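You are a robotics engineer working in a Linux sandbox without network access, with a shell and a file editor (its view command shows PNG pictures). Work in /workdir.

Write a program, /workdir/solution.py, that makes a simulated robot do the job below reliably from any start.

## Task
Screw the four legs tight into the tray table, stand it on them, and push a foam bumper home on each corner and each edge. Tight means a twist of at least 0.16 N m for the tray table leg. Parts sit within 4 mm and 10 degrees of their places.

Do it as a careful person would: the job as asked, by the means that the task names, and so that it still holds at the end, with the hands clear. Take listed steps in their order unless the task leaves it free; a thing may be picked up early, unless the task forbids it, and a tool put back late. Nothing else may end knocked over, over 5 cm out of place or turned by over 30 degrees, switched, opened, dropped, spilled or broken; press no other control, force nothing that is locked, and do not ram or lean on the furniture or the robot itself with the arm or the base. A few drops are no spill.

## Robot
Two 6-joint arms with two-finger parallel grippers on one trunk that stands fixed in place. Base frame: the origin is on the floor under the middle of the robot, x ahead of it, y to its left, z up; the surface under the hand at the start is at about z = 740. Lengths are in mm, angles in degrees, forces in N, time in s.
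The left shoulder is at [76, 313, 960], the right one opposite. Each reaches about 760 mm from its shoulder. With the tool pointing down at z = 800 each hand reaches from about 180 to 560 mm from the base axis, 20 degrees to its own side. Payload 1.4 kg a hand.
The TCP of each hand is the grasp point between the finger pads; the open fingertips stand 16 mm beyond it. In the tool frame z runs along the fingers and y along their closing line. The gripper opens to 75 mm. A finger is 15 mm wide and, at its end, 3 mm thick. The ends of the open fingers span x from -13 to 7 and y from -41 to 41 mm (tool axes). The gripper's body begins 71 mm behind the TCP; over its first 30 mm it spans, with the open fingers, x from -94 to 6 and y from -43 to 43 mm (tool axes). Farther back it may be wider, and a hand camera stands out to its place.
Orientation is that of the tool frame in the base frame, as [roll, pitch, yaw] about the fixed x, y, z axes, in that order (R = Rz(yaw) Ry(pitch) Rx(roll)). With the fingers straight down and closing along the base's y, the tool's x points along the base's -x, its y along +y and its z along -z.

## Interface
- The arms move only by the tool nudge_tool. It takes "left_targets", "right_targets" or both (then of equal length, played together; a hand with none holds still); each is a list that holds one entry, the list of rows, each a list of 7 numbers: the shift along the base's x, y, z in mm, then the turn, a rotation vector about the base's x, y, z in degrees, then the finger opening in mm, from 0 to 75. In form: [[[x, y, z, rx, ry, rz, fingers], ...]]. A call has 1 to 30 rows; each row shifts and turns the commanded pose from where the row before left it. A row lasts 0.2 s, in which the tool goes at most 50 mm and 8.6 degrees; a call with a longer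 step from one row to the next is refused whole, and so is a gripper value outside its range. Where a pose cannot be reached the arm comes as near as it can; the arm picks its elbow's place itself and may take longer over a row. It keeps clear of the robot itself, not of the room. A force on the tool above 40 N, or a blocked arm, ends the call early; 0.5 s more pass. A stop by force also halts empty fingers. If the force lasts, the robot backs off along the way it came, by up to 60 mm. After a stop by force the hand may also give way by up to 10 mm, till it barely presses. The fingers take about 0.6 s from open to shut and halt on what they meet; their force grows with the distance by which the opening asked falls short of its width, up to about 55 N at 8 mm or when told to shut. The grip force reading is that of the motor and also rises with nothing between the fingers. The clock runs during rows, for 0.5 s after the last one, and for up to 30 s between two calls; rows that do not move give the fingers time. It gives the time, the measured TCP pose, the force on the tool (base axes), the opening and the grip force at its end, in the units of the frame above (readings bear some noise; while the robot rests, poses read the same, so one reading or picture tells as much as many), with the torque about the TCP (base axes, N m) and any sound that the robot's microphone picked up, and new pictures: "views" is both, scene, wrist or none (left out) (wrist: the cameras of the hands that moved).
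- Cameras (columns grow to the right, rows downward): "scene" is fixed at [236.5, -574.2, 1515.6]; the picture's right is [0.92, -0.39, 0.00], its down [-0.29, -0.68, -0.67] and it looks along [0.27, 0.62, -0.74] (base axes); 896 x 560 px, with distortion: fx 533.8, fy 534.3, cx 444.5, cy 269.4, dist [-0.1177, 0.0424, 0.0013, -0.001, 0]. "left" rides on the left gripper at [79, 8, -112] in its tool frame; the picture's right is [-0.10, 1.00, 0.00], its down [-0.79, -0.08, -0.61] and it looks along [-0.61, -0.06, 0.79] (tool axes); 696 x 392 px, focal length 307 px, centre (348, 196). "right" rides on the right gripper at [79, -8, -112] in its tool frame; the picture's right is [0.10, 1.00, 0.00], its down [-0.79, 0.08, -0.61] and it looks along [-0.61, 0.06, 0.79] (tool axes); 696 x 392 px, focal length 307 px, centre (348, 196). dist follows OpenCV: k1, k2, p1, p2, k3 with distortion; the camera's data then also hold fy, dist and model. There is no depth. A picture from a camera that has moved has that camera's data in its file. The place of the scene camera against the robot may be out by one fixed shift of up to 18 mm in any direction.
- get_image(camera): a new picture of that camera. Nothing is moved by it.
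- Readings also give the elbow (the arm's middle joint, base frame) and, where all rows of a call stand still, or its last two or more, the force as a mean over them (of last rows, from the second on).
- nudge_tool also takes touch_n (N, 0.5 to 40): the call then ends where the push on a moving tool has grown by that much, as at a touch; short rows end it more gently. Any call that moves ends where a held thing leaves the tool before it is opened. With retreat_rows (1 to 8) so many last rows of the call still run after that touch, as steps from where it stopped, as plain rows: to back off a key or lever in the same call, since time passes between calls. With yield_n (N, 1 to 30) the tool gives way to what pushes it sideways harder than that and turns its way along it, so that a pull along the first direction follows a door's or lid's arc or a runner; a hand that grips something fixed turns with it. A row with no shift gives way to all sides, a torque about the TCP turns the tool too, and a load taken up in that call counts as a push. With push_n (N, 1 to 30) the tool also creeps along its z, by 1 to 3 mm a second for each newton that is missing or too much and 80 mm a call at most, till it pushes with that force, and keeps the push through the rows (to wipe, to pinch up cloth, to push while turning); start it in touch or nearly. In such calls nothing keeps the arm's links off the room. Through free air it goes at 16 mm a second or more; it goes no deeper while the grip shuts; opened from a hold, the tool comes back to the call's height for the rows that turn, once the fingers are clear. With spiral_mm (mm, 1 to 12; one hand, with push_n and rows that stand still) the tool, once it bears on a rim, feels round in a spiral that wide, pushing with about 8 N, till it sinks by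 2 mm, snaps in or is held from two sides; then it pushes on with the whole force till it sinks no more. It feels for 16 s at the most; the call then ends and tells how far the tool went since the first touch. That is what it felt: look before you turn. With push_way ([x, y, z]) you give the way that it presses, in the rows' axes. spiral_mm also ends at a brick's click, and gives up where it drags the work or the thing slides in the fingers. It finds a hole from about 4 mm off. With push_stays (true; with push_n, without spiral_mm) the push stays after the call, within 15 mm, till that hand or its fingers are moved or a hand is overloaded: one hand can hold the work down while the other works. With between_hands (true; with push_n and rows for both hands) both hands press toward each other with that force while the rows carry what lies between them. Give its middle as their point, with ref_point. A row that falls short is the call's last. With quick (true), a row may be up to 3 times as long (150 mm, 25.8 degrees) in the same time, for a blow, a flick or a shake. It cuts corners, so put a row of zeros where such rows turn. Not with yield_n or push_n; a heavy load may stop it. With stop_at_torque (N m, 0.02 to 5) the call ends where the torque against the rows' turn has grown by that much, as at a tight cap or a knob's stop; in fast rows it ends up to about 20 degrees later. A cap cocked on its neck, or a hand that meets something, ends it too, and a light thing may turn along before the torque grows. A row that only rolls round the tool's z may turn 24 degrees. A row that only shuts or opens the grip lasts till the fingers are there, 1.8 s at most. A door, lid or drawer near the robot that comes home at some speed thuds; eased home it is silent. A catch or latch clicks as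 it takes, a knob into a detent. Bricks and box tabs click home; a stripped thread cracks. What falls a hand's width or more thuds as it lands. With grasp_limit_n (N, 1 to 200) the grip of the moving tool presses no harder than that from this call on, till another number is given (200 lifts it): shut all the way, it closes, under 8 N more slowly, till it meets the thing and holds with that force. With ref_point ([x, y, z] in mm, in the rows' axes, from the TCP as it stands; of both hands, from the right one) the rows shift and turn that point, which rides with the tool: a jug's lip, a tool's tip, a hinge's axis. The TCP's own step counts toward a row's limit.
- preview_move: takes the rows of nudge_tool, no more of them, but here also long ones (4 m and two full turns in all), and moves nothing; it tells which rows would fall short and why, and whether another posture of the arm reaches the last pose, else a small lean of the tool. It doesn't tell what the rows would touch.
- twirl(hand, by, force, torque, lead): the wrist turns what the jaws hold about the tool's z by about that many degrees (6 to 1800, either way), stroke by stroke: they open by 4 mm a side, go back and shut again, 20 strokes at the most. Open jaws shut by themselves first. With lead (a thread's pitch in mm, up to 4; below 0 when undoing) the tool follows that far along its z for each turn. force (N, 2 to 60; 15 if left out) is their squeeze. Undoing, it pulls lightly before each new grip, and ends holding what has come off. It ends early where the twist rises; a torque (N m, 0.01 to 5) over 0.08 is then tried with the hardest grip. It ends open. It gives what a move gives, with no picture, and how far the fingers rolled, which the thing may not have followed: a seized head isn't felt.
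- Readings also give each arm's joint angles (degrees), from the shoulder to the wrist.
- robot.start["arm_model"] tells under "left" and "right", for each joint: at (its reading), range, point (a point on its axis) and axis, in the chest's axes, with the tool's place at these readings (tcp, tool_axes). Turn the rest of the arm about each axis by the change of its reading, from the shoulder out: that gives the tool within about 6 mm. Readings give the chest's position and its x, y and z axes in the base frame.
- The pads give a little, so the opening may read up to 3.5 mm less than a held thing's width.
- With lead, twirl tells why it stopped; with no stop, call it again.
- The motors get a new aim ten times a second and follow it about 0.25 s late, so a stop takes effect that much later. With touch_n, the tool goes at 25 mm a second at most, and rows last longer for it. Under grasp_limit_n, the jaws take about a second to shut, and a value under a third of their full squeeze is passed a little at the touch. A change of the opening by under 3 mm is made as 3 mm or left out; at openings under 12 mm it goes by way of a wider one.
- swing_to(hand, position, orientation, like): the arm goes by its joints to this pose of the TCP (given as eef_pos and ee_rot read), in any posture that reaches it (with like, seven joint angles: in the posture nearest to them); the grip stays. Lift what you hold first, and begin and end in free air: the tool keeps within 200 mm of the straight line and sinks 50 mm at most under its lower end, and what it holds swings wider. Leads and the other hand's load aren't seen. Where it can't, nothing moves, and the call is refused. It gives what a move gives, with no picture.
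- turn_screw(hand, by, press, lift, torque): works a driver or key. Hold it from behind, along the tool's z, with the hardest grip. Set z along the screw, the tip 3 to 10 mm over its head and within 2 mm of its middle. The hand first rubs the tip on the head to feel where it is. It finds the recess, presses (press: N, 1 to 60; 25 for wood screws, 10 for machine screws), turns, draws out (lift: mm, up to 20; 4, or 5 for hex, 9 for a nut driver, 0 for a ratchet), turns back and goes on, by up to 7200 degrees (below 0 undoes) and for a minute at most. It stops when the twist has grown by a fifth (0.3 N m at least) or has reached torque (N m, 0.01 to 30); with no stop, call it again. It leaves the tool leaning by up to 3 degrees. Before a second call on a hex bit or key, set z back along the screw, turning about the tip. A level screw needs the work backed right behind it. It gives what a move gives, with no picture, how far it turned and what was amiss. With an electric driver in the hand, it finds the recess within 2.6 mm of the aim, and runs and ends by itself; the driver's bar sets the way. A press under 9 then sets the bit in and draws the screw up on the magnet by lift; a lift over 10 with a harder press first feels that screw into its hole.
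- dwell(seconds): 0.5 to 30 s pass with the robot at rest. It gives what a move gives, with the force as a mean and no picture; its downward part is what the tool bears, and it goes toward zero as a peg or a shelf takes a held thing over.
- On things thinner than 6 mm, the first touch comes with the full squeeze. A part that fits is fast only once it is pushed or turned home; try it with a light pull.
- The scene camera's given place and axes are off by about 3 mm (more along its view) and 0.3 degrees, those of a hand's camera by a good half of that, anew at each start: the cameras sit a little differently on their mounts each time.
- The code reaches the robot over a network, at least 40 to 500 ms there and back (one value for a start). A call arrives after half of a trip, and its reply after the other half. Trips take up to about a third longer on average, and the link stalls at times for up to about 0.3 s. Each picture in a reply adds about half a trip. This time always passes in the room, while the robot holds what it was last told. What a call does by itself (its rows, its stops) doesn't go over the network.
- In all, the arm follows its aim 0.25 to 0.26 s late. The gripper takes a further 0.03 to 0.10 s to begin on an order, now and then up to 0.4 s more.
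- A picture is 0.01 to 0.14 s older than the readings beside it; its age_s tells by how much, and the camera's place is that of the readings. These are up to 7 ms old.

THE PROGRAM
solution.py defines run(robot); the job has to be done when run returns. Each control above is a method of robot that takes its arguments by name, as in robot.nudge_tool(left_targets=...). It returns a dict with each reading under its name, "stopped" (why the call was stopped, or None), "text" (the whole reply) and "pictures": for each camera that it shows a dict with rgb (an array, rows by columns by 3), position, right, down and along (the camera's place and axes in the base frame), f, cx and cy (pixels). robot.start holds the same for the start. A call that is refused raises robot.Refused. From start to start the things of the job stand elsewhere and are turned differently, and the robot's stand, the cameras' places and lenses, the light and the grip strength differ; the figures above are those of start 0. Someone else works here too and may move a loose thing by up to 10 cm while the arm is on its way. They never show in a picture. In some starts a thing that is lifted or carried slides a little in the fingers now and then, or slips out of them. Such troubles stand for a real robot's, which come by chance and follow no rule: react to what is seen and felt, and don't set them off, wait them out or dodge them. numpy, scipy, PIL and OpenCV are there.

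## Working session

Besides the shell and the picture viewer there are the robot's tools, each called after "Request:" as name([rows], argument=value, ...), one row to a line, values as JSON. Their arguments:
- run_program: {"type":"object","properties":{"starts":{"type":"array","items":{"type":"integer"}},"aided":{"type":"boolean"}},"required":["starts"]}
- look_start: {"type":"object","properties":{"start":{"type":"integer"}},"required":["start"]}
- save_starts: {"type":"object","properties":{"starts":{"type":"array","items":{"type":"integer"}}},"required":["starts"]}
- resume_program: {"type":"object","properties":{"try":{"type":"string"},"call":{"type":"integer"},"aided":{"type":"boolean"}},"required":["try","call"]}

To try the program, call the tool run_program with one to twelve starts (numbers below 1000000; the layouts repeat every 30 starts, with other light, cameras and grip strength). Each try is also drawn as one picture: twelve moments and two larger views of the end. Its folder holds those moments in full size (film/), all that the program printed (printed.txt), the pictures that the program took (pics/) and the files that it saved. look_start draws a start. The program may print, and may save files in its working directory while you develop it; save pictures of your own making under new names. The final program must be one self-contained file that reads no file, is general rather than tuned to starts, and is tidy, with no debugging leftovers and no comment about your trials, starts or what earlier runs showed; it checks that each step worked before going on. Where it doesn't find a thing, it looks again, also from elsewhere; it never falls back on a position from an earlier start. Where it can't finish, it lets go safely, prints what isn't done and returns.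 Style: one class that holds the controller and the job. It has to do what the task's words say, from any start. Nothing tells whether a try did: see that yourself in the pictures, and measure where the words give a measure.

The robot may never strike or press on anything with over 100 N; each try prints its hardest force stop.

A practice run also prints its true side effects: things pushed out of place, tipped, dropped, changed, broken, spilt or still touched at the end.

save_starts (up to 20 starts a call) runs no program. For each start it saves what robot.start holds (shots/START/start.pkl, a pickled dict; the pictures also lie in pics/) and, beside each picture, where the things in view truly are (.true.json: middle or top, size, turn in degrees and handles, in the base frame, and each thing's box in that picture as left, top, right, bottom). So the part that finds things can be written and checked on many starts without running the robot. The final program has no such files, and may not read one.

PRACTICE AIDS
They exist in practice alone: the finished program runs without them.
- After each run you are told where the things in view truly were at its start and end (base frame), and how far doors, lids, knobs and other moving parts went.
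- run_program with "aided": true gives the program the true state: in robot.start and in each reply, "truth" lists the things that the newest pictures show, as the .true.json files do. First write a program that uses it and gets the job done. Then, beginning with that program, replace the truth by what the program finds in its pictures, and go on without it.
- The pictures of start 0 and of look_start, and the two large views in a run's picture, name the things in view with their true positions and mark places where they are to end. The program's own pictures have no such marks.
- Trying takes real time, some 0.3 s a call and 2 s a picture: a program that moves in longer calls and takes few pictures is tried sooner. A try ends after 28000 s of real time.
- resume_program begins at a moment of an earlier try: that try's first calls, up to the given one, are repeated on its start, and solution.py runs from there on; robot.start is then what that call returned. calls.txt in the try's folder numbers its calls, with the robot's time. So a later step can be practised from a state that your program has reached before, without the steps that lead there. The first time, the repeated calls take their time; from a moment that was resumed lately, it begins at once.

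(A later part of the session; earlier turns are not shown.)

```bash
cd /workdir && cat src/d_estimate.py
```

```text
class Assembler:
    """The estimate of the scene, the control of the arms, and the job."""

    def __init__(self, robot):
        self.robot = robot
        self.arms, self.things, self.views, self.done = {}, {}, [], set()
        self.pushes, self.firmness, self.snaps = dict.fromkeys(BUMPERS, 0), dict.fromkeys(BUMPERS, 0), 0
        self.searches, self.moves, self.least_left = dict.fromkeys(PARTS, 0), dict.fromkeys(LEGS, 0), np.inf
        self.random = np.random.default_rng(0)
        self.cov = np.diag(np.tile(ERROR_SPREAD, 2) ** 2)
        for i, hand in enumerate(HANDS):
            start, picture = robot.start, robot.start["pictures"][hand]
            grip, camera = read_pose(start, hand), shift(*picture["position"])
            camera[:3, :3] = Rotation.from_matrix(np.transpose(
                [picture["right"], picture["down"], picture["along"]])).as_matrix()
            joints = from_readings(hand, start[hand + "_joint angles"])
            self.arms[hand] = SimpleNamespace(
                errors=ERROR_MEAN.copy(), block=slice(36 * i, 36 * i + 36),
                lens=inverse(grip) @ camera, reference=board_colour(picture["rgb"]),
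                size=picture["rgb"].shape[:2], focal=picture["f"],
                centre=np.array([picture["cx"], picture["cy"]]) - 0.5, joints=joints, lag=np.zeros(6),
                command=joints, aim=joints, load=np.zeros(6), way=np.zeros(6), bias=np.zeros(6),
                friction=IDLE_FRICTION.copy(), lessons=0, rows=0, opening=75.0, width=start[hand + "_grip_width"],
                held=None, placed=None)

    # ------------------------------------------------------------------------------- the estimate

    def joint_error(self, hand, joints, lag):
        errors = self.arms[hand].errors
        return (errors[ZERO] + errors[DRIFT] + errors[SAG] * own_weight(chain(hand, joints))
                + errors[PLAY] * np.clip(lag / (0.8 * FRICTION), -1, 1) - FLEX * lag)

    def footing(self, hand):
        return shift(*BASE[hand]) @ motion(self.arms[hand].errors[FOOT]) @ shift(*-BASE[hand])

    def frames(self, hand, joints, lag=0.0):
        """Where the links truly are at these readings."""
        return self.footing(hand) @ chain(hand, joints + self.joint_error(hand, joints, lag))

    def joints_for(self, hand, poses, lag=0.0):
        """The readings at which the tool truly has these poses."""
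        true = solve(hand, inverse(self.footing(hand)) @ poses)
        return true - self.joint_error(hand, true - self.arms[hand].errors[ZERO], lag)

    def arm_now(self, hand):
        arm = self.arms[hand]
        if arm.placed is None:
            frames = self.frames(hand, arm.joints, arm.lag)
            axes = joint_axes(frames)
            screws = np.c_[np.cross(frames[:6, :3, 3], axes) * RAD, axes].T
            arm.placed = frames, np.hstack([
                screws, screws * own_weight(chain(hand, arm.joints)),
                screws * np.clip(arm.lag / (0.8 * FRICTION), -1, 1), screws,
                adjoint(shift(*BASE[hand])), np.zeros((6, 6))])
        return arm.placed

    def place(self, name):
        """The pose of a hand or a thing in the base frame."""
        if name is None:
            return np.eye(4)
        if name in HANDS:
            return self.arm_now(name)[0][6]
        return self.place(self.things[name].parent) @ self.things[name].pose

    def drawn(self, name):
        """A thing's pose together with the squeeze that foam gets between the fingers."""
        thing = self.things[name]
        if name not in BUMPERS or thing.parent not in HANDS:
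            return self.place(name)
        squeeze = np.clip((self.arms[thing.parent].width + 1) / FOAM_WIDTH, 0.3, 1)
        return self.place(thing.parent) @ np.diag([1, squeeze, 1, 1]) @ thing.pose

    def twist(self, name):
        """How a hand or a thing moves with each number of the filter's state."""
        if name in self.things:
            matrix = self.twist(self.things[name].parent)
            matrix[:, self.things[name].block] += adjoint(self.place(name))
            return matrix
        matrix = np.zeros((6, len(self.cov)))
        if name in HANDS:
            matrix[:, self.arms[name].block] = self.arm_now(name)[1]
        return matrix

    def camera(self, hand):
        arm = self.arms[hand]
        return self.place(hand) @ arm.lens @ motion(arm.errors[MOUNT])

    def set_joints(self, hand, joints, lag):
        """Takes new readings; the further the arm has moved, the less of its drift is known."""
        arm = self.arms[hand]
        kept = np.exp(-np.abs(joints - arm.joints).max() / 30 - 0.02)
        index = np.arange(len(self.cov))[arm.block][DRIFT]
        self.cov[index] *= kept
        self.cov[:, index] *= kept
        self.cov[index, index] += (1 - kept ** 2) * ERROR_SPREAD[DRIFT] ** 2
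        arm.errors[DRIFT] *= kept
        arm.joints, arm.lag, arm.placed = joints, lag, None

    def correct(self, step):
        for arm in self.arms.values():
            arm.errors, arm.placed = arm.errors + step[arm.block], None
        for thing in self.things.values():
            thing.pose = thing.pose @ motion(step[thing.block])

    def observe(self, rows, residuals, spread):
        """A measurement that is linear in the filter's state."""
        noise = np.diag(np.broadcast_to(spread, len(rows)) ** 2)
        gain = self.cov @ rows.T @ np.linalg.inv(rows @ self.cov @ rows.T + noise)
        self.cov = self.cov - gain @ rows @ self.cov
        self.correct(gain @ residuals)

    def snapshot(self):
        return (self.cov.copy(), {hand: arm.errors.copy() for hand, arm in self.arms.items()},
                {name: SimpleNamespace(**vars(thing)) for name, thing in self.things.items()})

    def restore(self, snapshot):
        self.cov = snapshot[0].copy()
        for hand, arm in self.arms.items():
            arm.errors, arm.placed = snapshot[1][hand].copy(), None
        self.things = {name: SimpleNamespace(**vars(thing)) for name, thing in snapshot[2].items()}

    def put(self, name, pose, spread):
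        """Takes a thing to be at this pose, whatever was believed before."""
        if name not in self.things:
            size = len(self.cov)
            self.cov = np.pad(self.cov, (0, 6))
            self.things[name] = SimpleNamespace(kind=name.rstrip(" 1234"), block=slice(size, size + 6), is_clear=True)
        thing = self.things[name]
        thing.pose, thing.parent, thing.seat, thing.lost = pose, None, None, False
        self.cov[thing.block] = self.cov[:, thing.block] = 0
        self.loosen(name, spread)

    def lose(self, name):
        """Gives up the place of a thing; under the desk, its stand-in is in nobody's way."""
        spot = self.place(name)[:2, 3] if name in self.things else self.place("board")[:2, 3]
        self.put(name, shift(*spot, DESK - 150), np.ones(6))
        self.things[name].lost = True
        self.done.discard(name)

    def loosen(self, name, spread, frame=None):
        """Allows for a thing having moved: along and about the axes of a frame or of the base."""
        pose, index = self.place(name), self.things[name].block
        mixing = adjoint(inverse(pose) @ (shift(*pose[:3, 3]) if frame is None else frame)) * spread
        self.cov[index, index] += mixing @ mixing.T

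    def attach(self, name, parent):
        """From now on the thing moves with this hand or thing, or stays where it is."""
        thing, pose = self.things[name], self.place(name)
        change = np.eye(len(self.cov))
        change[thing.block] += adjoint(inverse(pose)) @ (self.twist(thing.parent) - self.twist(parent))
        self.cov = change @ self.cov @ change.T
        thing.pose, thing.parent = inverse(self.place(parent)) @ pose, parent

    def constrain(self, name, parent, frame, twist, spread):
        """The thing lies by this twist, in the frame's axes, from where it is believed to be."""
        known = np.isfinite(spread)
        rows = adjoint(inverse(frame)) @ (self.twist(name) - self.twist(parent))
        self.observe(rows[known], np.asarray(twist)[known], np.asarray(spread)[known])

    def ground(self, points, but=None):
        """The height of the desk, the board or the flat tray under each point."""
        local = carry(inverse(self.place("board")), points)
        level = np.where((np.abs(local[..., :2]) < BOARD_HALF).all(-1), BOARD_TOP, DESK)
        if "tray" in self.things and but != "tray" and abs(self.place("tray")[2, 2]) > 0.99:
            local, top = carry(inverse(self.place("tray")), points), self.place("tray")[2, 3] + TRAY_HALF[2]
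            level = np.where((np.abs(local[..., :2]) < TRAY_HALF[:2] - 2).all(-1)
                             & (points[..., 2] > top - 8), top, level)
        return level

    def lowest(self, name):
        """The point of a thing, with what is fixed to it, that is nearest to the ground; its height."""
        points = np.concatenate([carry(self.place(part), SHAPES[self.things[part].kind].samples[:, 0])
                                 for part in [name] + self.riders(name)])
        heights = points[:, 2] - self.ground(points, name)
        return points[np.argmin(heights)], heights.min()

    def touches_ground(self, name, spread=0.4):
        point, height = self.lowest(name)
        if abs(height) < 12:
            self.constrain(name, None, shift(*point), -height * np.r_[Z, 0, 0, 0],
                           [np.inf, np.inf, spread, np.inf, np.inf, np.inf])

    def stands_upright(self, name):
        """The thing rests on the ground with its z axis upward or downward."""
        pose = self.place(name)
        self.constrain(name, None, shift(*pose[:3, 3]),
                       np.r_[0, 0, 0, aligning(pose[:3, 2] * np.sign(pose[2, 2]), Z)],
                       [np.inf, np.inf, np.inf, 0.15, 0.15, np.inf])
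        self.touches_ground(name, 0.25)

    # ------------------------------------------------------------------------------------ seeing

    def view_of(self, hand, picture):
        arm = self.arms[hand]
        rgb = picture["rgb"].astype(np.float32)
        colours = classify(rgb, arm.reference)
        colours[gripper_mask(hand, arm.width, colours.shape)] = HIDDEN
        shades = np.dstack([rgb[..., 0] - rgb[..., 1], rgb[..., 2] - rgb[..., 1], 0.35 * rgb[..., 1]])
        return SimpleNamespace(hand=hand, joints=arm.joints, lag=arm.lag, colours=colours,
                               shades=shades, light=rgb[..., 1].copy(), focal=arm.focal, centre=arm.centre,
                               spheres=self.spheres_now(OTHER[hand]))

    def cast(self, view, pixels):
        """What each pixel should show: the thing's name, the colour and the depth."""
        camera = self.camera(view.hand)
        directions = rays(view, camera, pixels)
        depths = np.full(len(pixels), np.inf)
        names, colours = np.full(len(pixels), "", object), np.full(len(pixels), PLAIN)
        for name, thing in self.things.items():
            eye = inverse(self.drawn(name)) @ camera
            local = rays(view, eye, pixels)
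            for piece in SHAPES[thing.kind].pieces:
                if piece.planes is not None and self.is_known(name):
                    depth = entry_depth(piece, eye[:3, 3], local)
                    nearer = depth < depths
                    depths[nearer], names[nearer], colours[nearer] = depth[nearer], name, piece.colour
        offsets = view.spheres[:, :3] - camera[:3, 3]
        along = unit(directions) @ offsets.T
        covered = ((length(offsets) ** 2 - along ** 2 < (view.spheres[:, 3] + 6) ** 2) & (along > 0)
                   & (along < (depths * length(directions))[:, None])).any(1)
        names[covered], colours[covered] = "", HIDDEN
        return names, colours, depths

    def outlines(self, view, names):
        """The parts of the things' outlines that nothing hides and that stand out in colour."""
        camera = self.camera(view.hand)
        whole = {name: silhouette(view, camera, SHAPES[self.things[name].kind], self.drawn(name))
                 for name in names}
        probes = [project(view, camera, carry(self.drawn(name), points))[:, None]
                  + normals[:, None] * np.array([[-1.5], [1.5], [4.0]])
                  for name, (points, normals, _, _) in whole.items()]
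        if not probes:
            return {}
        shown, colours, _ = (found.reshape(-1, 3) for found in
                             self.cast(view, np.concatenate(probes).reshape(-1, 2)))
        outlines, first = {}, 0
        for name, parts in whole.items():
            rows, colour = slice(first, first + len(parts[0])), parts[2]
            first = rows.stop
            keep = ((shown[rows, 0] == name) & (colours[rows, 0] == colour)
                    & BORDERS[colour[:, None], colours[rows, 1:]].all(1))
            if keep.sum() > 2:
                outlines[name] = [part[keep] for part in (*parts, colours[rows, 1])]
        if "tray" in outlines:
            # A side of the slab that lies in shade doesn't look like wood, which then ends at the nearer edge.
            points, beyond, eye = outlines["tray"][0], outlines["tray"][4], inverse(self.place("tray")) @ camera
            shaded = (np.isin(colours_at(view, project(view, eye, points * [1, 1, 0])), (PLAIN, DARK))
                      & (points[:, 2] * eye[2, 3] < 0) & (beyond == BLUE))
            points[shaded, 2] = 4.5 * np.sign(eye[2, 3])
        return outlines

    def fit(self, view, names):
        """Updates the filter with these things' outlines; tells how well each was borne out."""
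        arm, total, widest = self.arms[view.hand], np.zeros(len(self.cov)), np.inf
        for share in (1, 0.6, 0.35, 0.2, 0.1, 0, 0):
            if share and widest < 3.5:
                continue
            if widest > 5:
                outlines = self.outlines(view, names)
            camera, camera_twist = self.camera(view.hand), self.twist(view.hand)
            camera_twist[:, arm.block][:, MOUNT] = adjoint(camera)
            information, pull = np.zeros_like(self.cov), np.zeros_like(total)
            support, widest = {}, 0
            for name, (points, normals, colours, spans, beyond) in outlines.items():
                world = carry(self.drawn(name), points)
                pixels, depth = project(view, camera, world), (world - camera[:3, 3]) @ camera[:3, 2]
                slope = np.c_[view.focal * normals, -((pixels - view.centre) * normals).sum(1)]
                slope = slope @ camera[:3, :3].T / np.maximum(depth, 10)[:, None]
                rows = np.c_[slope, np.cross(world, slope) * RAD]
                relative = self.twist(name) - camera_twist
                spread = np.sqrt(np.abs((rows @ (relative @ self.cov @ relative.T) * rows).sum(1)))
                reach = 2.6 + share * np.minimum(2.5 * spread, 36)
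                distance, found = find_edges(view, pixels, normals, colours, beyond, reach)
                weights = (found * spans / (1 + spans.sum() / 400) / 12
                           / (0.12 + ((reach - 2.6) / 3) ** 2) / (1 + (3.5 * distance / reach) ** 2))
                weights *= 0.03 if name == "leaflet" and len(names) > 1 else 1
                information += relative.T @ (rows.T * weights @ rows) @ relative
                pull += relative.T @ (rows.T @ (weights * distance))
                support[name] = agreement(normals, spans, found & (np.abs(distance) < 1.6))
                widest = max(widest, reach.max())
            system = np.eye(len(total)) + self.cov @ information
            step = np.linalg.solve(system, self.cov @ (pull + information @ total)) - total
            self.correct(step)
            total += step
        self.cov = np.linalg.solve(system, self.cov)
        self.cov = (self.cov + self.cov.T) / 2
        return support

    def revisit(self, views, names):
        """Fits things in earlier views."""
        now = {hand: (arm.joints, arm.lag) for hand, arm in self.arms.items()}
        supports = []
        for view in views:
            self.set_joints(view.hand, view.joints, view.lag)
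            supports.append(self.fit(view, names))
        for hand in HANDS:
            self.set_joints(hand, *now[hand])
        return supports

    def unexplained(self, view):
        """The view with what known things account for blanked, its camera, and their depths."""
        arm, (rows, columns) = self.arms[view.hand], view.colours.shape
        now = arm.joints, arm.lag
        arm.joints, arm.lag, arm.placed = view.joints, view.lag, None
        pixels = np.stack(grid(np.arange(1.5, rows, 4), np.arange(1.5, columns, 4))[::-1], -1)
        names, expected, depths = (found.reshape(-1, columns // 4) for found in self.cast(view, pixels))
        camera = self.camera(view.hand)
        (arm.joints, arm.lag), arm.placed = now, None

        def covering(mask):
            return ndimage.binary_dilation(mask).repeat(4, 0).repeat(4, 1)[:rows, :columns]

        colours = view.colours.copy()
        if self.is_known("tray") and self.is_known("leaflet"):
            colours[(colours == WOOD) & ~covering((names == "tray") | (names == "leaflet"))] = LEG_WOOD
        for colour in (FOAM, LEG_WOOD, DARK):
            colours[covering(expected == colour) & (colours == colour)] = HIDDEN
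        if "leaflet" not in self.things:
            colours[covering(names == "tray")] = PLAIN
        colours[covering(expected == HIDDEN)] = HIDDEN
        colours[covering(names == "leaflet") & (colours == FOAM)] = PLAIN
        depths = np.where(names == "board", 9999, np.minimum(depths, 9999)).astype(np.float32)
        return SimpleNamespace(colours=colours, depths=depths, camera=camera, light=view.light,
                               focal=view.focal, centre=view.centre)

    def is_known(self, name):
        thing = self.things.get(name)
        return bool(thing) and not thing.lost and (thing.parent != "tray" or self.is_known("tray"))

    def is_standing(self):
        return self.is_known("tray") and self.place("tray")[2, 2] < -0.98

    def levels(self):
        """The heights on which a loose thing may lie."""
        if self.is_known("tray"):
            return [BOARD_TOP, self.place("tray")[2, 3] + TRAY_HALF[2]]
        return [BOARD_TOP]

    def appearance(self, name):
        """A thing's kind, as it looks with the bumpers that are on it."""
        kind, fitted = SHAPES[name.rstrip(" 1234")], [part for part in self.riders(name) if part in BUMPERS]
        if not fitted:
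            return kind
        spheres = self.spheres_of(fitted, name)
        bare = kind.probes[(length(kind.probes[:, None] - spheres[:, :3]) - spheres[:, 3]).min(1) > 3]
        foam = [carry(self.things[part].pose, SHAPES[self.things[part].kind].probes[:8]) for part in fitted]
        probes = np.concatenate([bare, *foam])
        order = self.random.permutation(len(probes))
        return SimpleNamespace(**{**vars(kind), "probes": probes[order],
                                  "probe_colours": np.where(order < len(bare), WOOD, FOAM)})

    def first_guesses(self, name, kind, views):
        """Groups of poses from which the search for a thing sets out."""
        yaws = {"board": [0], "leaflet": [-30, -15, 0, 15, 30]}.get(name, np.arange(0, 360, 15))
        rests, groups = kind.rests, []
        if name == "tray":
            rests = rests if self.done.issuperset(LEGS) else rests[:1]
        if self.riders(name):
            yaws = heading(self.place(name)[:3, 0]) + np.arange(-60, 61, 12)
        for level in self.levels():
            for rest in rests:
                spots = seeds(views, kind, level + rest[2, 3])
                if level > BOARD_TOP:
                    local = carry(inverse(self.place("tray")), spots)
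                    spots = spots[(np.abs(local[:, :2]) < TRAY_HALF[:2]).all(1)]
                turns = spin(2, [0] if name in LEGS and abs(rest[2, 2]) > 0.9 else yaws)
                groups.append((shift(*spots.T)[:, None] @ turns @ shift(0, 0, -rest[2, 3]) @ rest).reshape(-1, 4, 4))
        groups = groups if name == "tray" else [np.concatenate(groups)]
        if name in BUMPERS and self.is_standing():
            kind = self.things[name].kind
            groups += [self.seat_frame(kind, index) @ bumper_stops(kind) for index in self.free_seats(kind)]
        return [group for group in groups if len(group)]

    def suppose(self, name, pose, spread, views):
        """Takes a thing to be at a pose where the views suggest it, lying as such things can."""
        self.put(name, pose, spread + [1, 1, 0.4, 0.15, 0.15, 0] if name != "board" else (15, 20, 0, 0, 0, 2))
        thing = self.things[name]
        for index in self.free_seats(thing.kind) if name in BUMPERS and self.is_standing() else ():
            lying = self.lying(name, index)
            if abs(lying[2, 3]) < 9 and length(lying[:2, 3]) < 48 and lying[1, 1] > 0.9:
                self.lay_on_rim(name, index, lying)
                return
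        if name in EDGES:
            thing.pose, thing.is_clear = slot_turned_right(views, pose, SHAPES[thing.kind].solids[0].half[0])
        elif name in LEGS and abs(pose[2, 2]) > 0.9:
            self.stands_upright(name)
        elif name in LEGS:
            self.loosen(name, (0, 0, 8, 0, 0, 0), pose)

    def search(self, name, views):
        """Looks for a thing among what the views show and no known thing accounts for."""
        kind, parts = self.appearance(name), [name] + self.riders(name)
        if name in self.things:
            self.things[name].lost = True
        blanked = [self.unexplained(view) for view in views]
        spread = np.array([min(kind.spacing / 2, 10)] * 2 + [0, 0, 0, 2 if name == "board" else 6])
        if kind.spacing < 20:
            spread[2:5] = (2.5, 4, 4) if name in LEGS else (1, 1, 1)
        candidates = [candidate for group in self.first_guesses(name, kind, blanked)
                      for candidate in zip(*best_matches(blanked, kind, group, spread, self.random))
                      if candidate[1] > (0.4 if kind.spacing < 30 else 0.1)]
        before, best, most = self.snapshot(), None, 40
        for pose, score in sorted(candidates, key=lambda candidate: -candidate[1])[:7]:
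            self.suppose(name, pose, spread, blanked)
            nearest = [views[i] for i in np.argsort([-match([view], kind, pose)[0] for view in blanked])]
            self.revisit(nearest[:3], parts)
            if name in PARTS and self.things[name].parent is None:
                self.touches_ground(name)
            supports = [found for support in self.revisit(nearest, parts) for found in support.values()]
            evidence = sum(found.pixels * (found.share + found.worst - 0.8) for found in supports)
            self.note(name, score, evidence, supports)
            if evidence > most:
                best, most = self.snapshot(), evidence
            self.restore(before)
        if best:
            self.restore(best)
        return bool(best)

    def note(self, *a):
        pass

    def absorb(self, view):
        """Brings the estimate up to date with a new view, allowing for things that have moved."""
        self.views = [earlier for earlier in self.views[-9:] if earlier is not view] + [view]
        names = [name for name in ["board"] + PARTS if self.is_known(name)]
        before = self.snapshot()
        support = self.fit(view, names)
        doubtful = [name for name, found in support.items()
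                    if name != "board" and name not in self.done and found.pixels > 40 and found.worst < 0.45]
        doubtful += ["tray"] * self.is_refuted("tray", support)
        failed = []
        for _ in range(2 if doubtful else 0):
            self.restore(before)
            for name in set(doubtful) - set(failed):
                free = self.things[name].seat is None
                self.loosen(name, (7, 7, 2, 2, 2, 5) if free else (2, 2, 2, 1, 1, 1))
            second = self.fit(view, [name for name in names if name not in failed])
            support.update(second)
            if failed:
                break
            failed = [name for name in doubtful if name not in second or second[name].worst < 0.55]
            if not failed:
                break
        for name in set(doubtful) - set(failed):
            if self.things[name].parent is None:
                self.touches_ground(name)
        for name in failed:
            is_free = self.things[name].parent is None and all(arm.held != name for arm in self.arms.values())
            self.things[name].lost = is_free and self.is_refuted(name, support)
        return support

    def is_refuted(self, name, support):
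        """Whether a view speaks against a thing, with the bumpers on it, being where it is believed."""
        found = [support[part] for part in [name] + self.riders(name)
                 if part in support and (part == name or part in BUMPERS)]
        pixels = sum(part.pixels for part in found)
        least, share = (250, 0.4) if name == "tray" else (80, 0.5)
        return bool(pixels > least and sum(part.pixels * part.share for part in found) < share * pixels)
```

```bash
cd /workdir && cat dev/harness.py dev/m_all.py; cat /tmp/simall.out
```

```text
# ---- development harness
import pickle as _pickle, time as _time, traceback as _tb, signal as _signal, base64 as _b64, zlib as _zlib
np.set_printoptions(precision=1, suppress=True, linewidth=200)
_LOG = open('log.txt', 'w')
def L(*a):
    print(f'[{_REC.n} {_REC.t:.0f}]', *a, file=_LOG, flush=True)
class _Rec:
    def __init__(s, robot, n=0):
        s.r = robot; s.n = n; s.t = 0; s.Refused = robot.Refused; s.start = robot.start; s.calls = []; s.truth = None; s.t0 = _time.time()
    def __getattr__(s, name):
        def call(**k):
            if s.n > MAX_CALLS or _time.time() - s.t0 > MAX_WALL: raise SystemExit('too long')
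            try: d = getattr(s.r, name)(**k)
            except s.Refused as e:
                L('REFUSED', name, e); raise
            s.n += 1; s.t = d.get('time', s.t)
            if d.get('pictures'): s.truth = d.get('truth')
            e = {a: b for a, b in d.items() if a != 'pictures'}; e['n'] = s.n; e['call'] = (name, k)
            e['pictures'] = {c: {a: b for a, b in p.items() if a != 'rgb'} for c, p in d.get('pictures', {}).items()}
            s.calls.append(e)
            if d.get('stopped'): L('STOPPED', d['stopped'])
            for line in d.get('text', '').split('\n'):
                if any(w in line.lower() for w in ('sound', 'heard', 'click', 'thud', 'crack')): L('SOUND', line)
            return d
        return call
def _state(a):
    return dict(cov=a.cov, arms={h: dict(vars(x)) for h, x in a.arms.items()}, things={n: dict(vars(x)) for n, x in a.things.items()},
                extra={k: v for k, v in vars(a).items() if k not in ('cov', 'arms', 'things', 'robot', 'views', 'reply', 'trace', 'marks')})
def _load(a, st):
    a.cov = st['cov']; a.arms = {h: SimpleNamespace(**x) for h, x in st['arms'].items()}
    for x in a.arms.values():
        if not hasattr(x, 'rows'): vars(x).update(rows=0, lessons=0, bias=np.zeros(6), friction=IDLE_FRICTION.copy())
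    a.things = {n: SimpleNamespace(**x) for n, x in st['things'].items()}; [vars(t).setdefault('is_clear', True) for t in a.things.values()]; a.done = set(); a.pushes, a.firmness, a.snaps = dict.fromkeys(BUMPERS, 0), dict.fromkeys(BUMPERS, 0), 0; a.searches, a.moves, a.least_left = dict.fromkeys(PARTS, 0), dict.fromkeys(LEGS, 0), np.inf; vars(a).update(st['extra'])
def _short(n): return n[0] + n[1] + n[-1]
_NAMES = {'tray': 'tray table top', 'leg': 'tray table leg', 'corner bumper': 'corner bumper', 'long bumper': 'long edge bumper', 'short bumper': 'short edge bumper'}
def _centre(kind, M):
    return carry(M, np.array([{'tray': (0, 0, 8), 'leg': (0, 0, 0), 'corner bumper': (12.9, 12.9, 0)}.get(kind, (0, 4, 0))], float))[0]
class Dev(Assembler):
    def __init__(s, robot):
        super().__init__(robot); s.trace = []; s.marks = {}
    def errs(s, names=None):
        out = {}
        if not _REC.truth: return out
        for n in names or s.things:
            k = s.things[n].kind; T = [t for t in _REC.truth if t['name'] == _NAMES.get(k)]
            if T:
                B = [t for t in _REC.truth if 'board' in t['name']]; c = _centre(k, s.place(n))
                if B: b = s.place('board'); c = carry(inverse(b), c[None])[0] + [*B[0]['centre'][:2], 746]
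                t = min(T, key=lambda t: length(c - t['centre'])); out[_short(n)] = (c - t['centre'], t['yaw'], t['tilt'])
        return out
    def watch_rim(s, *a):
        s.quiet = True
        try: return super().watch_rim(*a)
        finally: s.quiet = False
    def absorb(s, view):
        H = s.place(view.hand); sup = super().absorb(view); d = difference(s.place(view.hand), H)
        if not getattr(s, 'quiet', 0): L('  look', view.hand, 'innov', round(length(d[:3]), 1), round(length(d[3:]), 2), ' '.join(f'{_short(n)}:{x.pixels:.0f}/{x.share:.2f}/{x.worst:.2f}' + '!' * s.things[n].lost for n, x in sup.items() if x.pixels > 30 and (x.worst < .6 or s.things[n].parent in HANDS)),
          *[f'{k}{e}' for k, e in s.errs([n for n in sup if s.things[n].parent in HANDS] or ['board']).items()])
        st = _state(s); st.pop('cov'); s.trace.append((_REC.n, view.hand, _pickle.dumps(st)))
        return sup
    def search(s, name, views, *a, **k):
        r = super().search(name, views, *a, **k)
        L('  search', name, r, *([s.place(name)[:3, 3], s.place(name)[:3, 2].round(1), heading(s.place(name)[:3, 0]).round(0)] if r else [])); return r
    def note(s, name, score, ev, sup):
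        L('    cand', name, round(float(score), 2), round(ev), s.place(name)[:3, 3], s.place(name)[:3, 2], s.place(name)[:3, 1], ' '.join(f'{x.pixels:.0f}/{x.share:.2f}' for x in sup))
    def settle(s, hand, *a, **k):
        n = _REC.n; r = super().settle(hand, *a, **k); L('  settle', hand, round(r, 2), 'calls', _REC.n - n); return r
    def grip(s, hand, opening, **k):
        r = super().grip(hand, opening, **k); L('  grip', hand, round(opening, 1), '->', r, s.reply[hand + '_finger_force']); return r
    def plan_move(s, name, *a, **k):
        r = super().plan_move(name, *a, **k)
        L('  plan', name, *([r.hand, round(r.cost, 1), 'slant', round(np.arccos(-r.grasp[2, 2]) / RAD), 'at', r.grasp[:3, 3], 'to', r.target[:3, 3], r.target[:3, 2]] if r else [None])); return r
    def twist_felt(s, hand):
        r = super().twist_felt(hand); L('  twist', r, 'lag', s.arms[hand].lag, s.truth_near(s.place(hand)[:3, 3])); return r
    def bore(s, name, index):
        r = super().bore(name, index); L('  bore', r, s.truth_near(s.place(name)[:3, 3])); return r
    def truth_near(s, p, word='leg'):
        T = [t for t in getattr(s, 'reply', {}).get('truth') or [] if isinstance(t, dict) and word in t['name']]
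        return min([(t['centre'], t['yaw'], t['tilt']) for t in T], key=lambda t: length(p - t[0])) if T else ''
    def true_lying(s, name, index):
        kind = s.things[name].kind; b = s.truth_near(s.place(name)[:3, 3], _NAMES[kind]); t = s.truth_near(s.place(name)[:3, 3], 'top')
        if not b or not t: return b
        T = s.place('tray'); T = shift(*t[0][:2], 884) @ spin(2, heading(T[:3, 0]) + wrapped(t[1] - heading(T[:3, 0]), 180)) @ spin(0, 180); S = T @ SEATS[kind][index]
        yaw = wrapped(b[1] - heading(S[:3, 0]) - 45 * (kind == 'corner bumper'), 90 if kind == 'corner bumper' else 180)
        return 'true', carry(inverse(S), np.array([b[0]]))[0] - _centre(kind, spin(2, yaw)), round(yaw), b[2], t[0][:2], t[1]
    def attempt(s, action):
        def logged():
            try: action()
            except (RuntimeError, s.robot.Refused) as e:
                L('MISHAP', e, [f.name for f in _tb.extract_tb(e.__traceback__) if f.name not in ('method', 'logged')][-5:]); raise
        logged.__name__ = action.__name__
        return super().attempt(logged)
    def mark(s, tag):
        L('MARK', tag); s.marks[_REC.n] = _pickle.dumps(_state(s))
    def show(s, tag, hand):
        d = s.reply; arm = s.arms[hand]
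        L(tag, hand, 'p', s.place(hand)[:3, 3], 'q', arm.joints, 'lag', arm.lag, 'F', d[hand + '_ft_force'], d[hand + '_ft_torque'], 'w', arm.width)
def _traced(name):
    def method(s, *a, **k):
        s.mark(name + ' ' + ' '.join(str(x) for x in a if isinstance(x, (str, int)))); t = _time.process_time()
        try: return getattr(Assembler, name)(s, *a, **k)
        except RuntimeError as e:
            L('FAILED', name, e); raise
    setattr(Dev, name, method)
for _n in ('find','stand_up','set_on_stud','screw_in','tighten','shift_tray','drag','pick_up','set_down','turn_over','tip_onto_edge','tip_onto_feet','rake','fit_bumper','push_home','check_slot','let_go'):
    if hasattr(Assembler, _n): _traced(_n)
MAX_CALLS, MAX_WALL, RESUME = 1600, 6000, None
def run(robot):
    global _REC
    def stop(*a): raise SystemExit('watchdog')
    try: _signal.signal(_signal.SIGVTALRM, stop); _signal.setitimer(_signal.ITIMER_VIRTUAL, 2400, 5)
    except Exception: pass
    _REC = _Rec(robot, RESUME[0] if RESUME else 0)
    if RESUME:
        a = Dev.__new__(Dev); a.robot = _REC; a.views = []; a.trace = []; a.marks = {}; _load(a, _pickle.loads(_zlib.decompress(_b64.b64decode(RESUME[1]))))
    else: a = Dev(_REC)
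    try: main(a)
    except BaseException:
        L(_tb.format_exc()); print(_tb.format_exc()[-700:])
    a.mark('end')
    _pickle.dump(dict(calls=_REC.calls, trace=a.trace, marks=a.marks, start={k: v for k, v in robot.start.items()}), open('trace.pkl', 'wb'))
    print('calls', _REC.n, 'time', _REC.t, 'cpu', round(_time.process_time()), 'wall', round(_time.time() - _REC.t0))
def _pf(s, names, index):
    r = Assembler.plan_fitting(s, names, index); seat = s.seat_frame(s.things[names[0]].kind, index)
    L('  fitting', index, seat[:2, 3], *([r.name, r.hand, round(r.cost, 1), 'at', r.entry.grasp[:3, 3], r.entry.grasp[:3, 2], 'q', s.joints_for(r.hand, seat @ r.entry.poses[-1] @ r.entry.grasp).round(), 'hold', (s.place('tray') @ r.hold)[:3, 3].round()] if r else [None])); return r
Dev.plan_fitting = _pf
def _pp(s, name, index, pose, *a, **k):
    r = Assembler.plan_push(s, name, index, pose, *a, **k)
    if not k or not r: L('  pushing', name, index, *([r.hand, round(r.cost, 1), 'at', r.touch[:3, 3], r.touch[:3, 2], 'slant', round(r.slant, 2), 'q', s.joints_for(r.hand, s.seat_frame(s.things[name].kind, index) @ r.touch).round(), 'hold', (s.place('tray') @ r.hold)[:3, 3].round()] if r else [None]))
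    return r
Dev.plan_push = _pp
def main(a):
    if RESUME: a.survey = lambda: None
    a.run()
```

```bash
cd /workdir && cat src/h_turn.py; grep -n "L(\|self.show\|self.mark\|self.note\|truth" src/g_legs.py src/f_handling.py src/e_motion.py src/[abc]_*.py; cat /tmp/simall.out
```

```text
    # ---------------------------------------------------------------------- turning the table over

    def across(self):
        """The tray's pose, turned by half a turn if need be so that its x axis points to the left."""
        return self.place("tray") @ spin(2, 0 if self.place("tray")[1, 0] > 0 else 180)

    def holders(self):
        return [hand for hand in HANDS if self.arms[hand].held]

    def carry_table(self, motions, shares):
        """The hands that hold the table take it through these motions, bearing these shares of its weight."""
        hands = self.holders()
        weights = np.multiply.outer(shares, Z) * TABLE_WEIGHT / len(hands)
        middle = np.mean([self.place(hand)[:3, 3] for hand in hands], 0)
        levers = motions[:, :3, :3] @ (carry(self.place("tray"), TABLE_CENTRE)[0] - middle)
        self.exert({hand: (motions @ self.place(hand), weights, np.cross(levers, weights) / 1000)
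                    for hand in hands}, 0.4, 2, at_once=True)
        for hand in hands:
            self.show("carry", hand)
            L("   miss", self.arms[hand].aim - self.arms[hand].joints, self.arms[hand].load, self.truth_near(middle, "top"))

    def watch_table(self, spread, frame=None):
        """Looks at the table, which is being held and may have moved by this much."""
        self.loosen("tray", spread, frame)
        if min(self.arms[hand].width for hand in self.holders()) < 4:
            raise RuntimeError("the table slipped out of the fingers")
        supports = [self.absorb(view) for view in self.pictures(*self.holders())]
        L("   table", self.place("tray")[:3, 3], np.arccos(self.place("tray")[2, 2]) / RAD, self.errs(["tray"]), self.lowest("tray"))
        return any(self.is_seen("tray", support) for support in supports)

    def plan_tipping(self):
        """The hands lift the table by its far legs and turn with it, then let the legs pivot in the pads."""
        table, board = self.across(), self.place("board")
        outward, best = -table[:3, 1], None
        legs = [max(LEGS, key=lambda name: self.place(name)[:3, 3] @ (outward + SIDE[hand] * table[:3, 0]))
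                for hand in HANDS]
        for rigid, spare in zip(*grid((65, 55), (10, 35, 60))):
            angles = np.r_[0, np.linspace(0, rigid, 6), np.linspace(rigid, ON_EDGE, 6), ON_EDGE]
            poses = rolling(table, -angles)
            feet = carry(inverse(board) @ poses[-1], block((-117, 117), [81], [137]))[:, 0].min()
            slide = (spare - BOARD_HALF[0] - feet) * np.minimum(angles / rigid, 1)
            lifts = np.r_[0, 0, 8, 16, 16, 16, 16, np.zeros(7)]
            motions = shift(*np.outer(outward, slide) + np.outer(Z, lifts)) @ poses @ inverse(table)
            first, last = grid(np.arange(-20, 41, 5), np.arange(0, 61, 5))
            leans = first[:, None] + np.minimum(angles, rigid)
            leans += (last - leans[:, -1])[:, None] * np.maximum(angles - rigid, 0) / (ON_EDGE - rigid)
            ways = {}
            for hand, name in zip(HANDS, legs):
                hinges = (motions @ self.place(name) @ shift(0, 0, LEG_HALF - 45))[:, :3, 3]
                ways[hand] = shift(*hinges.T) @ pointing_down(heading(outward), leans)
                ways[hand][:, [0, -1]] = ways[hand][:, [0, -1]] @ WITHDRAWING[1]
            costs = (first - last + 60) / 60 + (65 - rigid) / 20 + 8 / spare
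            plan = self.plan_both_hands(legs, ways, dict.fromkeys(HANDS, costs), motions)
            if plan and (best is None or plan.cost < best.cost):
                best = plan
        return best

    def tilt(self):
        return np.arccos(np.clip(self.place("tray")[2, 2], -1, 1)) / RAD

    def tip_onto_edge(self, plan):
        """Tips the table toward the robot till it rests on a long edge and two feet."""
        self.take_table(plan, 200)
        self.attach("tray", "left")
        self.carry_table(plan.motions[1:7], [0.5, 1, 1, 1, 1, 1])
        self.watch_table((3, 1, 3, 1, 4, 1), self.place("left"))
        self.carry_table(shift(0, 0, [-3 - self.lowest("tray")[1]]), [0])
        self.attach("tray", None)
        self.send({hand: self.finger_row(hand, 0) for hand in HANDS}, grasp_limit_n=16)
        for share in (0.45, 0.65, 1, 1):
            self.touches_ground("tray")
            table, tilt = self.across(), self.tilt()
            shares = np.linspace(0, share, 5)[1:]
            poses = rolling(table, -shares * (ON_EDGE - tilt))
            along, edge = table[:3, 0], carry(table, TABLE_SECTION)[3]
            weight = np.cross(carry(poses, TABLE_CENTRE)[:, 0] - edge, Z) @ along * TABLE_WEIGHT / 2
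            moves = {}
            for hand in HANDS:
                now = self.place(hand)
                hinges = carry(poses @ inverse(table), now[None, :3, 3])[:, 0]
                turn = difference(plan.ways[hand][-2], now)[3:] @ along * np.r_[0, 0, 0, along]
                radial = np.cross(np.cross(along, hinges - edge), along)
                forces = (np.cross(along, radial) * ((weight - PIVOT_FRICTION) / length(radial) ** 2)[:, None]
                          - 2 * unit(radial))
                tools = np.array([moved(shift(*hinge - now[:3, 3]) @ now, turn * part)
                                  for hinge, part in zip(hinges, shares)])
                moves[hand] = tools, forces, along * PIVOT_FRICTION / 1000
            self.exert(moves, 0.3, 2)
            for hand in HANDS:
                self.show("tip", hand)
                L("   miss", difference(moves[hand][0][-1], self.place(hand)), self.truth_near(edge, "top"))
            self.things["tray"].pose = poses[-1] @ inverse(table) @ self.place("tray")
            is_seen = self.watch_table((2, 4, 2, 4, 0.5, 1), poses[-1] @ shift(0, 115, 0))
            if is_seen and self.tilt() > ON_EDGE - 3:
                break
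        self.relax(*HANDS)
        for hand in HANDS:
            self.release(hand, LEG_OPENING + 10)
        self.loosen("tray", (3, 3, 0, 0, 0, 1))
        self.confirm("tray")

    def standing_costs(self, tables):
        """The table should stand across and near, with room beside it to pick the bumpers up."""
        costs = (((tables[:, 0, 3] - 360) / 35) ** 2 + np.abs(tables[:, 1, 3]) / 400
                 + np.abs(wrapped(heading(tables[:, :3, 0]) - 90, 180)) / 8)
        for name in BUMPERS:
            middle = carry(inverse(tables) @ self.place(name), SHAPES[self.things[name].kind].probes).mean(1)
            room = length(np.maximum(np.abs(middle[:, :2]) - TRAY_HALF[:2], 0))
            costs += (np.maximum((54 if name in CORNERS else 76) - room, 0) / 10) ** 2
        return costs

    def plan_standing(self):
        """One hand pinches the slab's top edge, carries the table to its place and rolls it onto its feet."""
        table, board = self.across(), self.place("board")
        table = table @ spin(2, 0 if table[2, 1] < 0 else 180)
        angles = np.r_[np.full(4, self.tilt()), 115, 125, 135, 145, 152, 160, 180, 180]
        shares, lifts = np.r_[0, 0, 0, 0.25, 0.5, 0.75, 0.95, np.ones(5)], np.r_[0, 0, 40, 45, 45, 35, 15, np.zeros(5)]
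        poses = shift(0, 0, lifts) @ rolling(table, self.tilt() - angles)
        spot, angle, roll = grid((-25, 0, 25), np.arange(-50, 51, 10), (90, -90))
        pinches = shift(spot, 14 - TRAY_HALF[1], 0) @ spin(2, angle - 90) @ spin(1, -90) @ spin(2, roll)
        x, y, turn = grid(board[0, 3] + np.arange(-87, 60, 12), board[1, 3] + np.arange(-60, 81, 7),
                          wrapped(90 - heading(table[:3, 0]), 180) + np.arange(-20, 21, 10))
        wishes = self.standing_costs(shift(x, y, 0) @ spin(2, heading(table[:3, 0]) + turn))
        parts, best = self.table_parts(), None
        spheres = self.spheres_of(parts)[::2]
        for i in np.argsort(wishes)[:300]:
            if best and wishes[i] + 2 > best.cost:
                break
            turned = poses.copy()
            turned[:, :3, :3] = (spin(2, turn[i] * shares) @ poses)[:, :3, :3]
            path = carry(spin(2, turn[i]), poses[:, :3, 3] - poses[-1, :3, 3])[:, :2] + [x[i], y[i]]
            turned[:, :2, 3] = poses[0, :2, 3] + np.outer(shares, path[7] - poses[0, :2, 3])
            turned[7:, :2, 3] = path[7:]
            motions = turned @ inverse(table)
            feet = carry(inverse(board) @ turned[-1], STUDS)[:, :2]
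            if ((np.abs(feet) > BOARD_HALF - 19).any()
                    or self.clearance(placed_spheres(motions[2:], spheres), parts, floor=False).min() < 8):
                continue
            ways = motions @ (table @ pinches)[:, None]
            ways[:, -2:, :3, :3] = ways[:, -3:-2, :3, :3]
            ways[:, [0, -1]] = ways[:, [0, -1]] @ WITHDRAWING[1]
            for hand in HANDS:
                costs = self.feasible(hand, ways, wishes[i] + np.abs(spot) / 25 + (angle / 50) ** 2,
                                      GRASP_OPENING, parts, 3, 10, (parts, motions))
                if costs.min() < (best.cost if best else np.inf):
                    best = SimpleNamespace(hand=hand, way=ways[np.argmin(costs)], poses=motions @ self.place("tray"),
                                           cost=costs.min())
        return best

    def tip_onto_feet(self, plan):
        hand = plan.hand
        self.reach(hand, "tray", inverse(plan.poses[0]) @ plan.way[1], GRASP_OPENING)
        self.clasp(hand, "tray", 12)
        self.attach("tray", hand)
        self.watch_table((2, 0.5, 2, 1, 2, 1), self.place(hand))
        self.carry_table(plan.poses[1:10] @ inverse(self.place("tray")), [0.5, 1, 1, 1, 1, 0.9, 0.4, 0.2, 0.25])
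        self.watch_table((2, 0.5, 2, 1, 2, 1), self.place(hand))
        self.attach("tray", None)
        self.touches_ground("tray")
        table = self.place("tray")
        table = table @ spin(2, 0 if table[2, 1] < 0 else 180)
        motions = rolling(table, (self.tilt() - 180) * np.linspace(0.25, 1, 4)) @ inverse(table)
        tools = np.tile(self.place(hand), (4, 1, 1))
        tools[:, :3, 3] = (motions @ tools)[:, :3, 3] + np.outer([1, 0.6, 0.2, 0], 8 * Z)
        self.exert({hand: (tools, np.outer([1, 1, 1, 0], 3 * Z))}, 0.3, 2, fingers=(38, None))
        self.things["tray"].pose = motions[-1] @ self.place("tray")
        self.loosen("tray", (5, 5, 3, 2, 2, 3))
        self.stands_upright("tray")
        self.release(hand, GRASP_OPENING + 5)
        self.confirm("tray")
```

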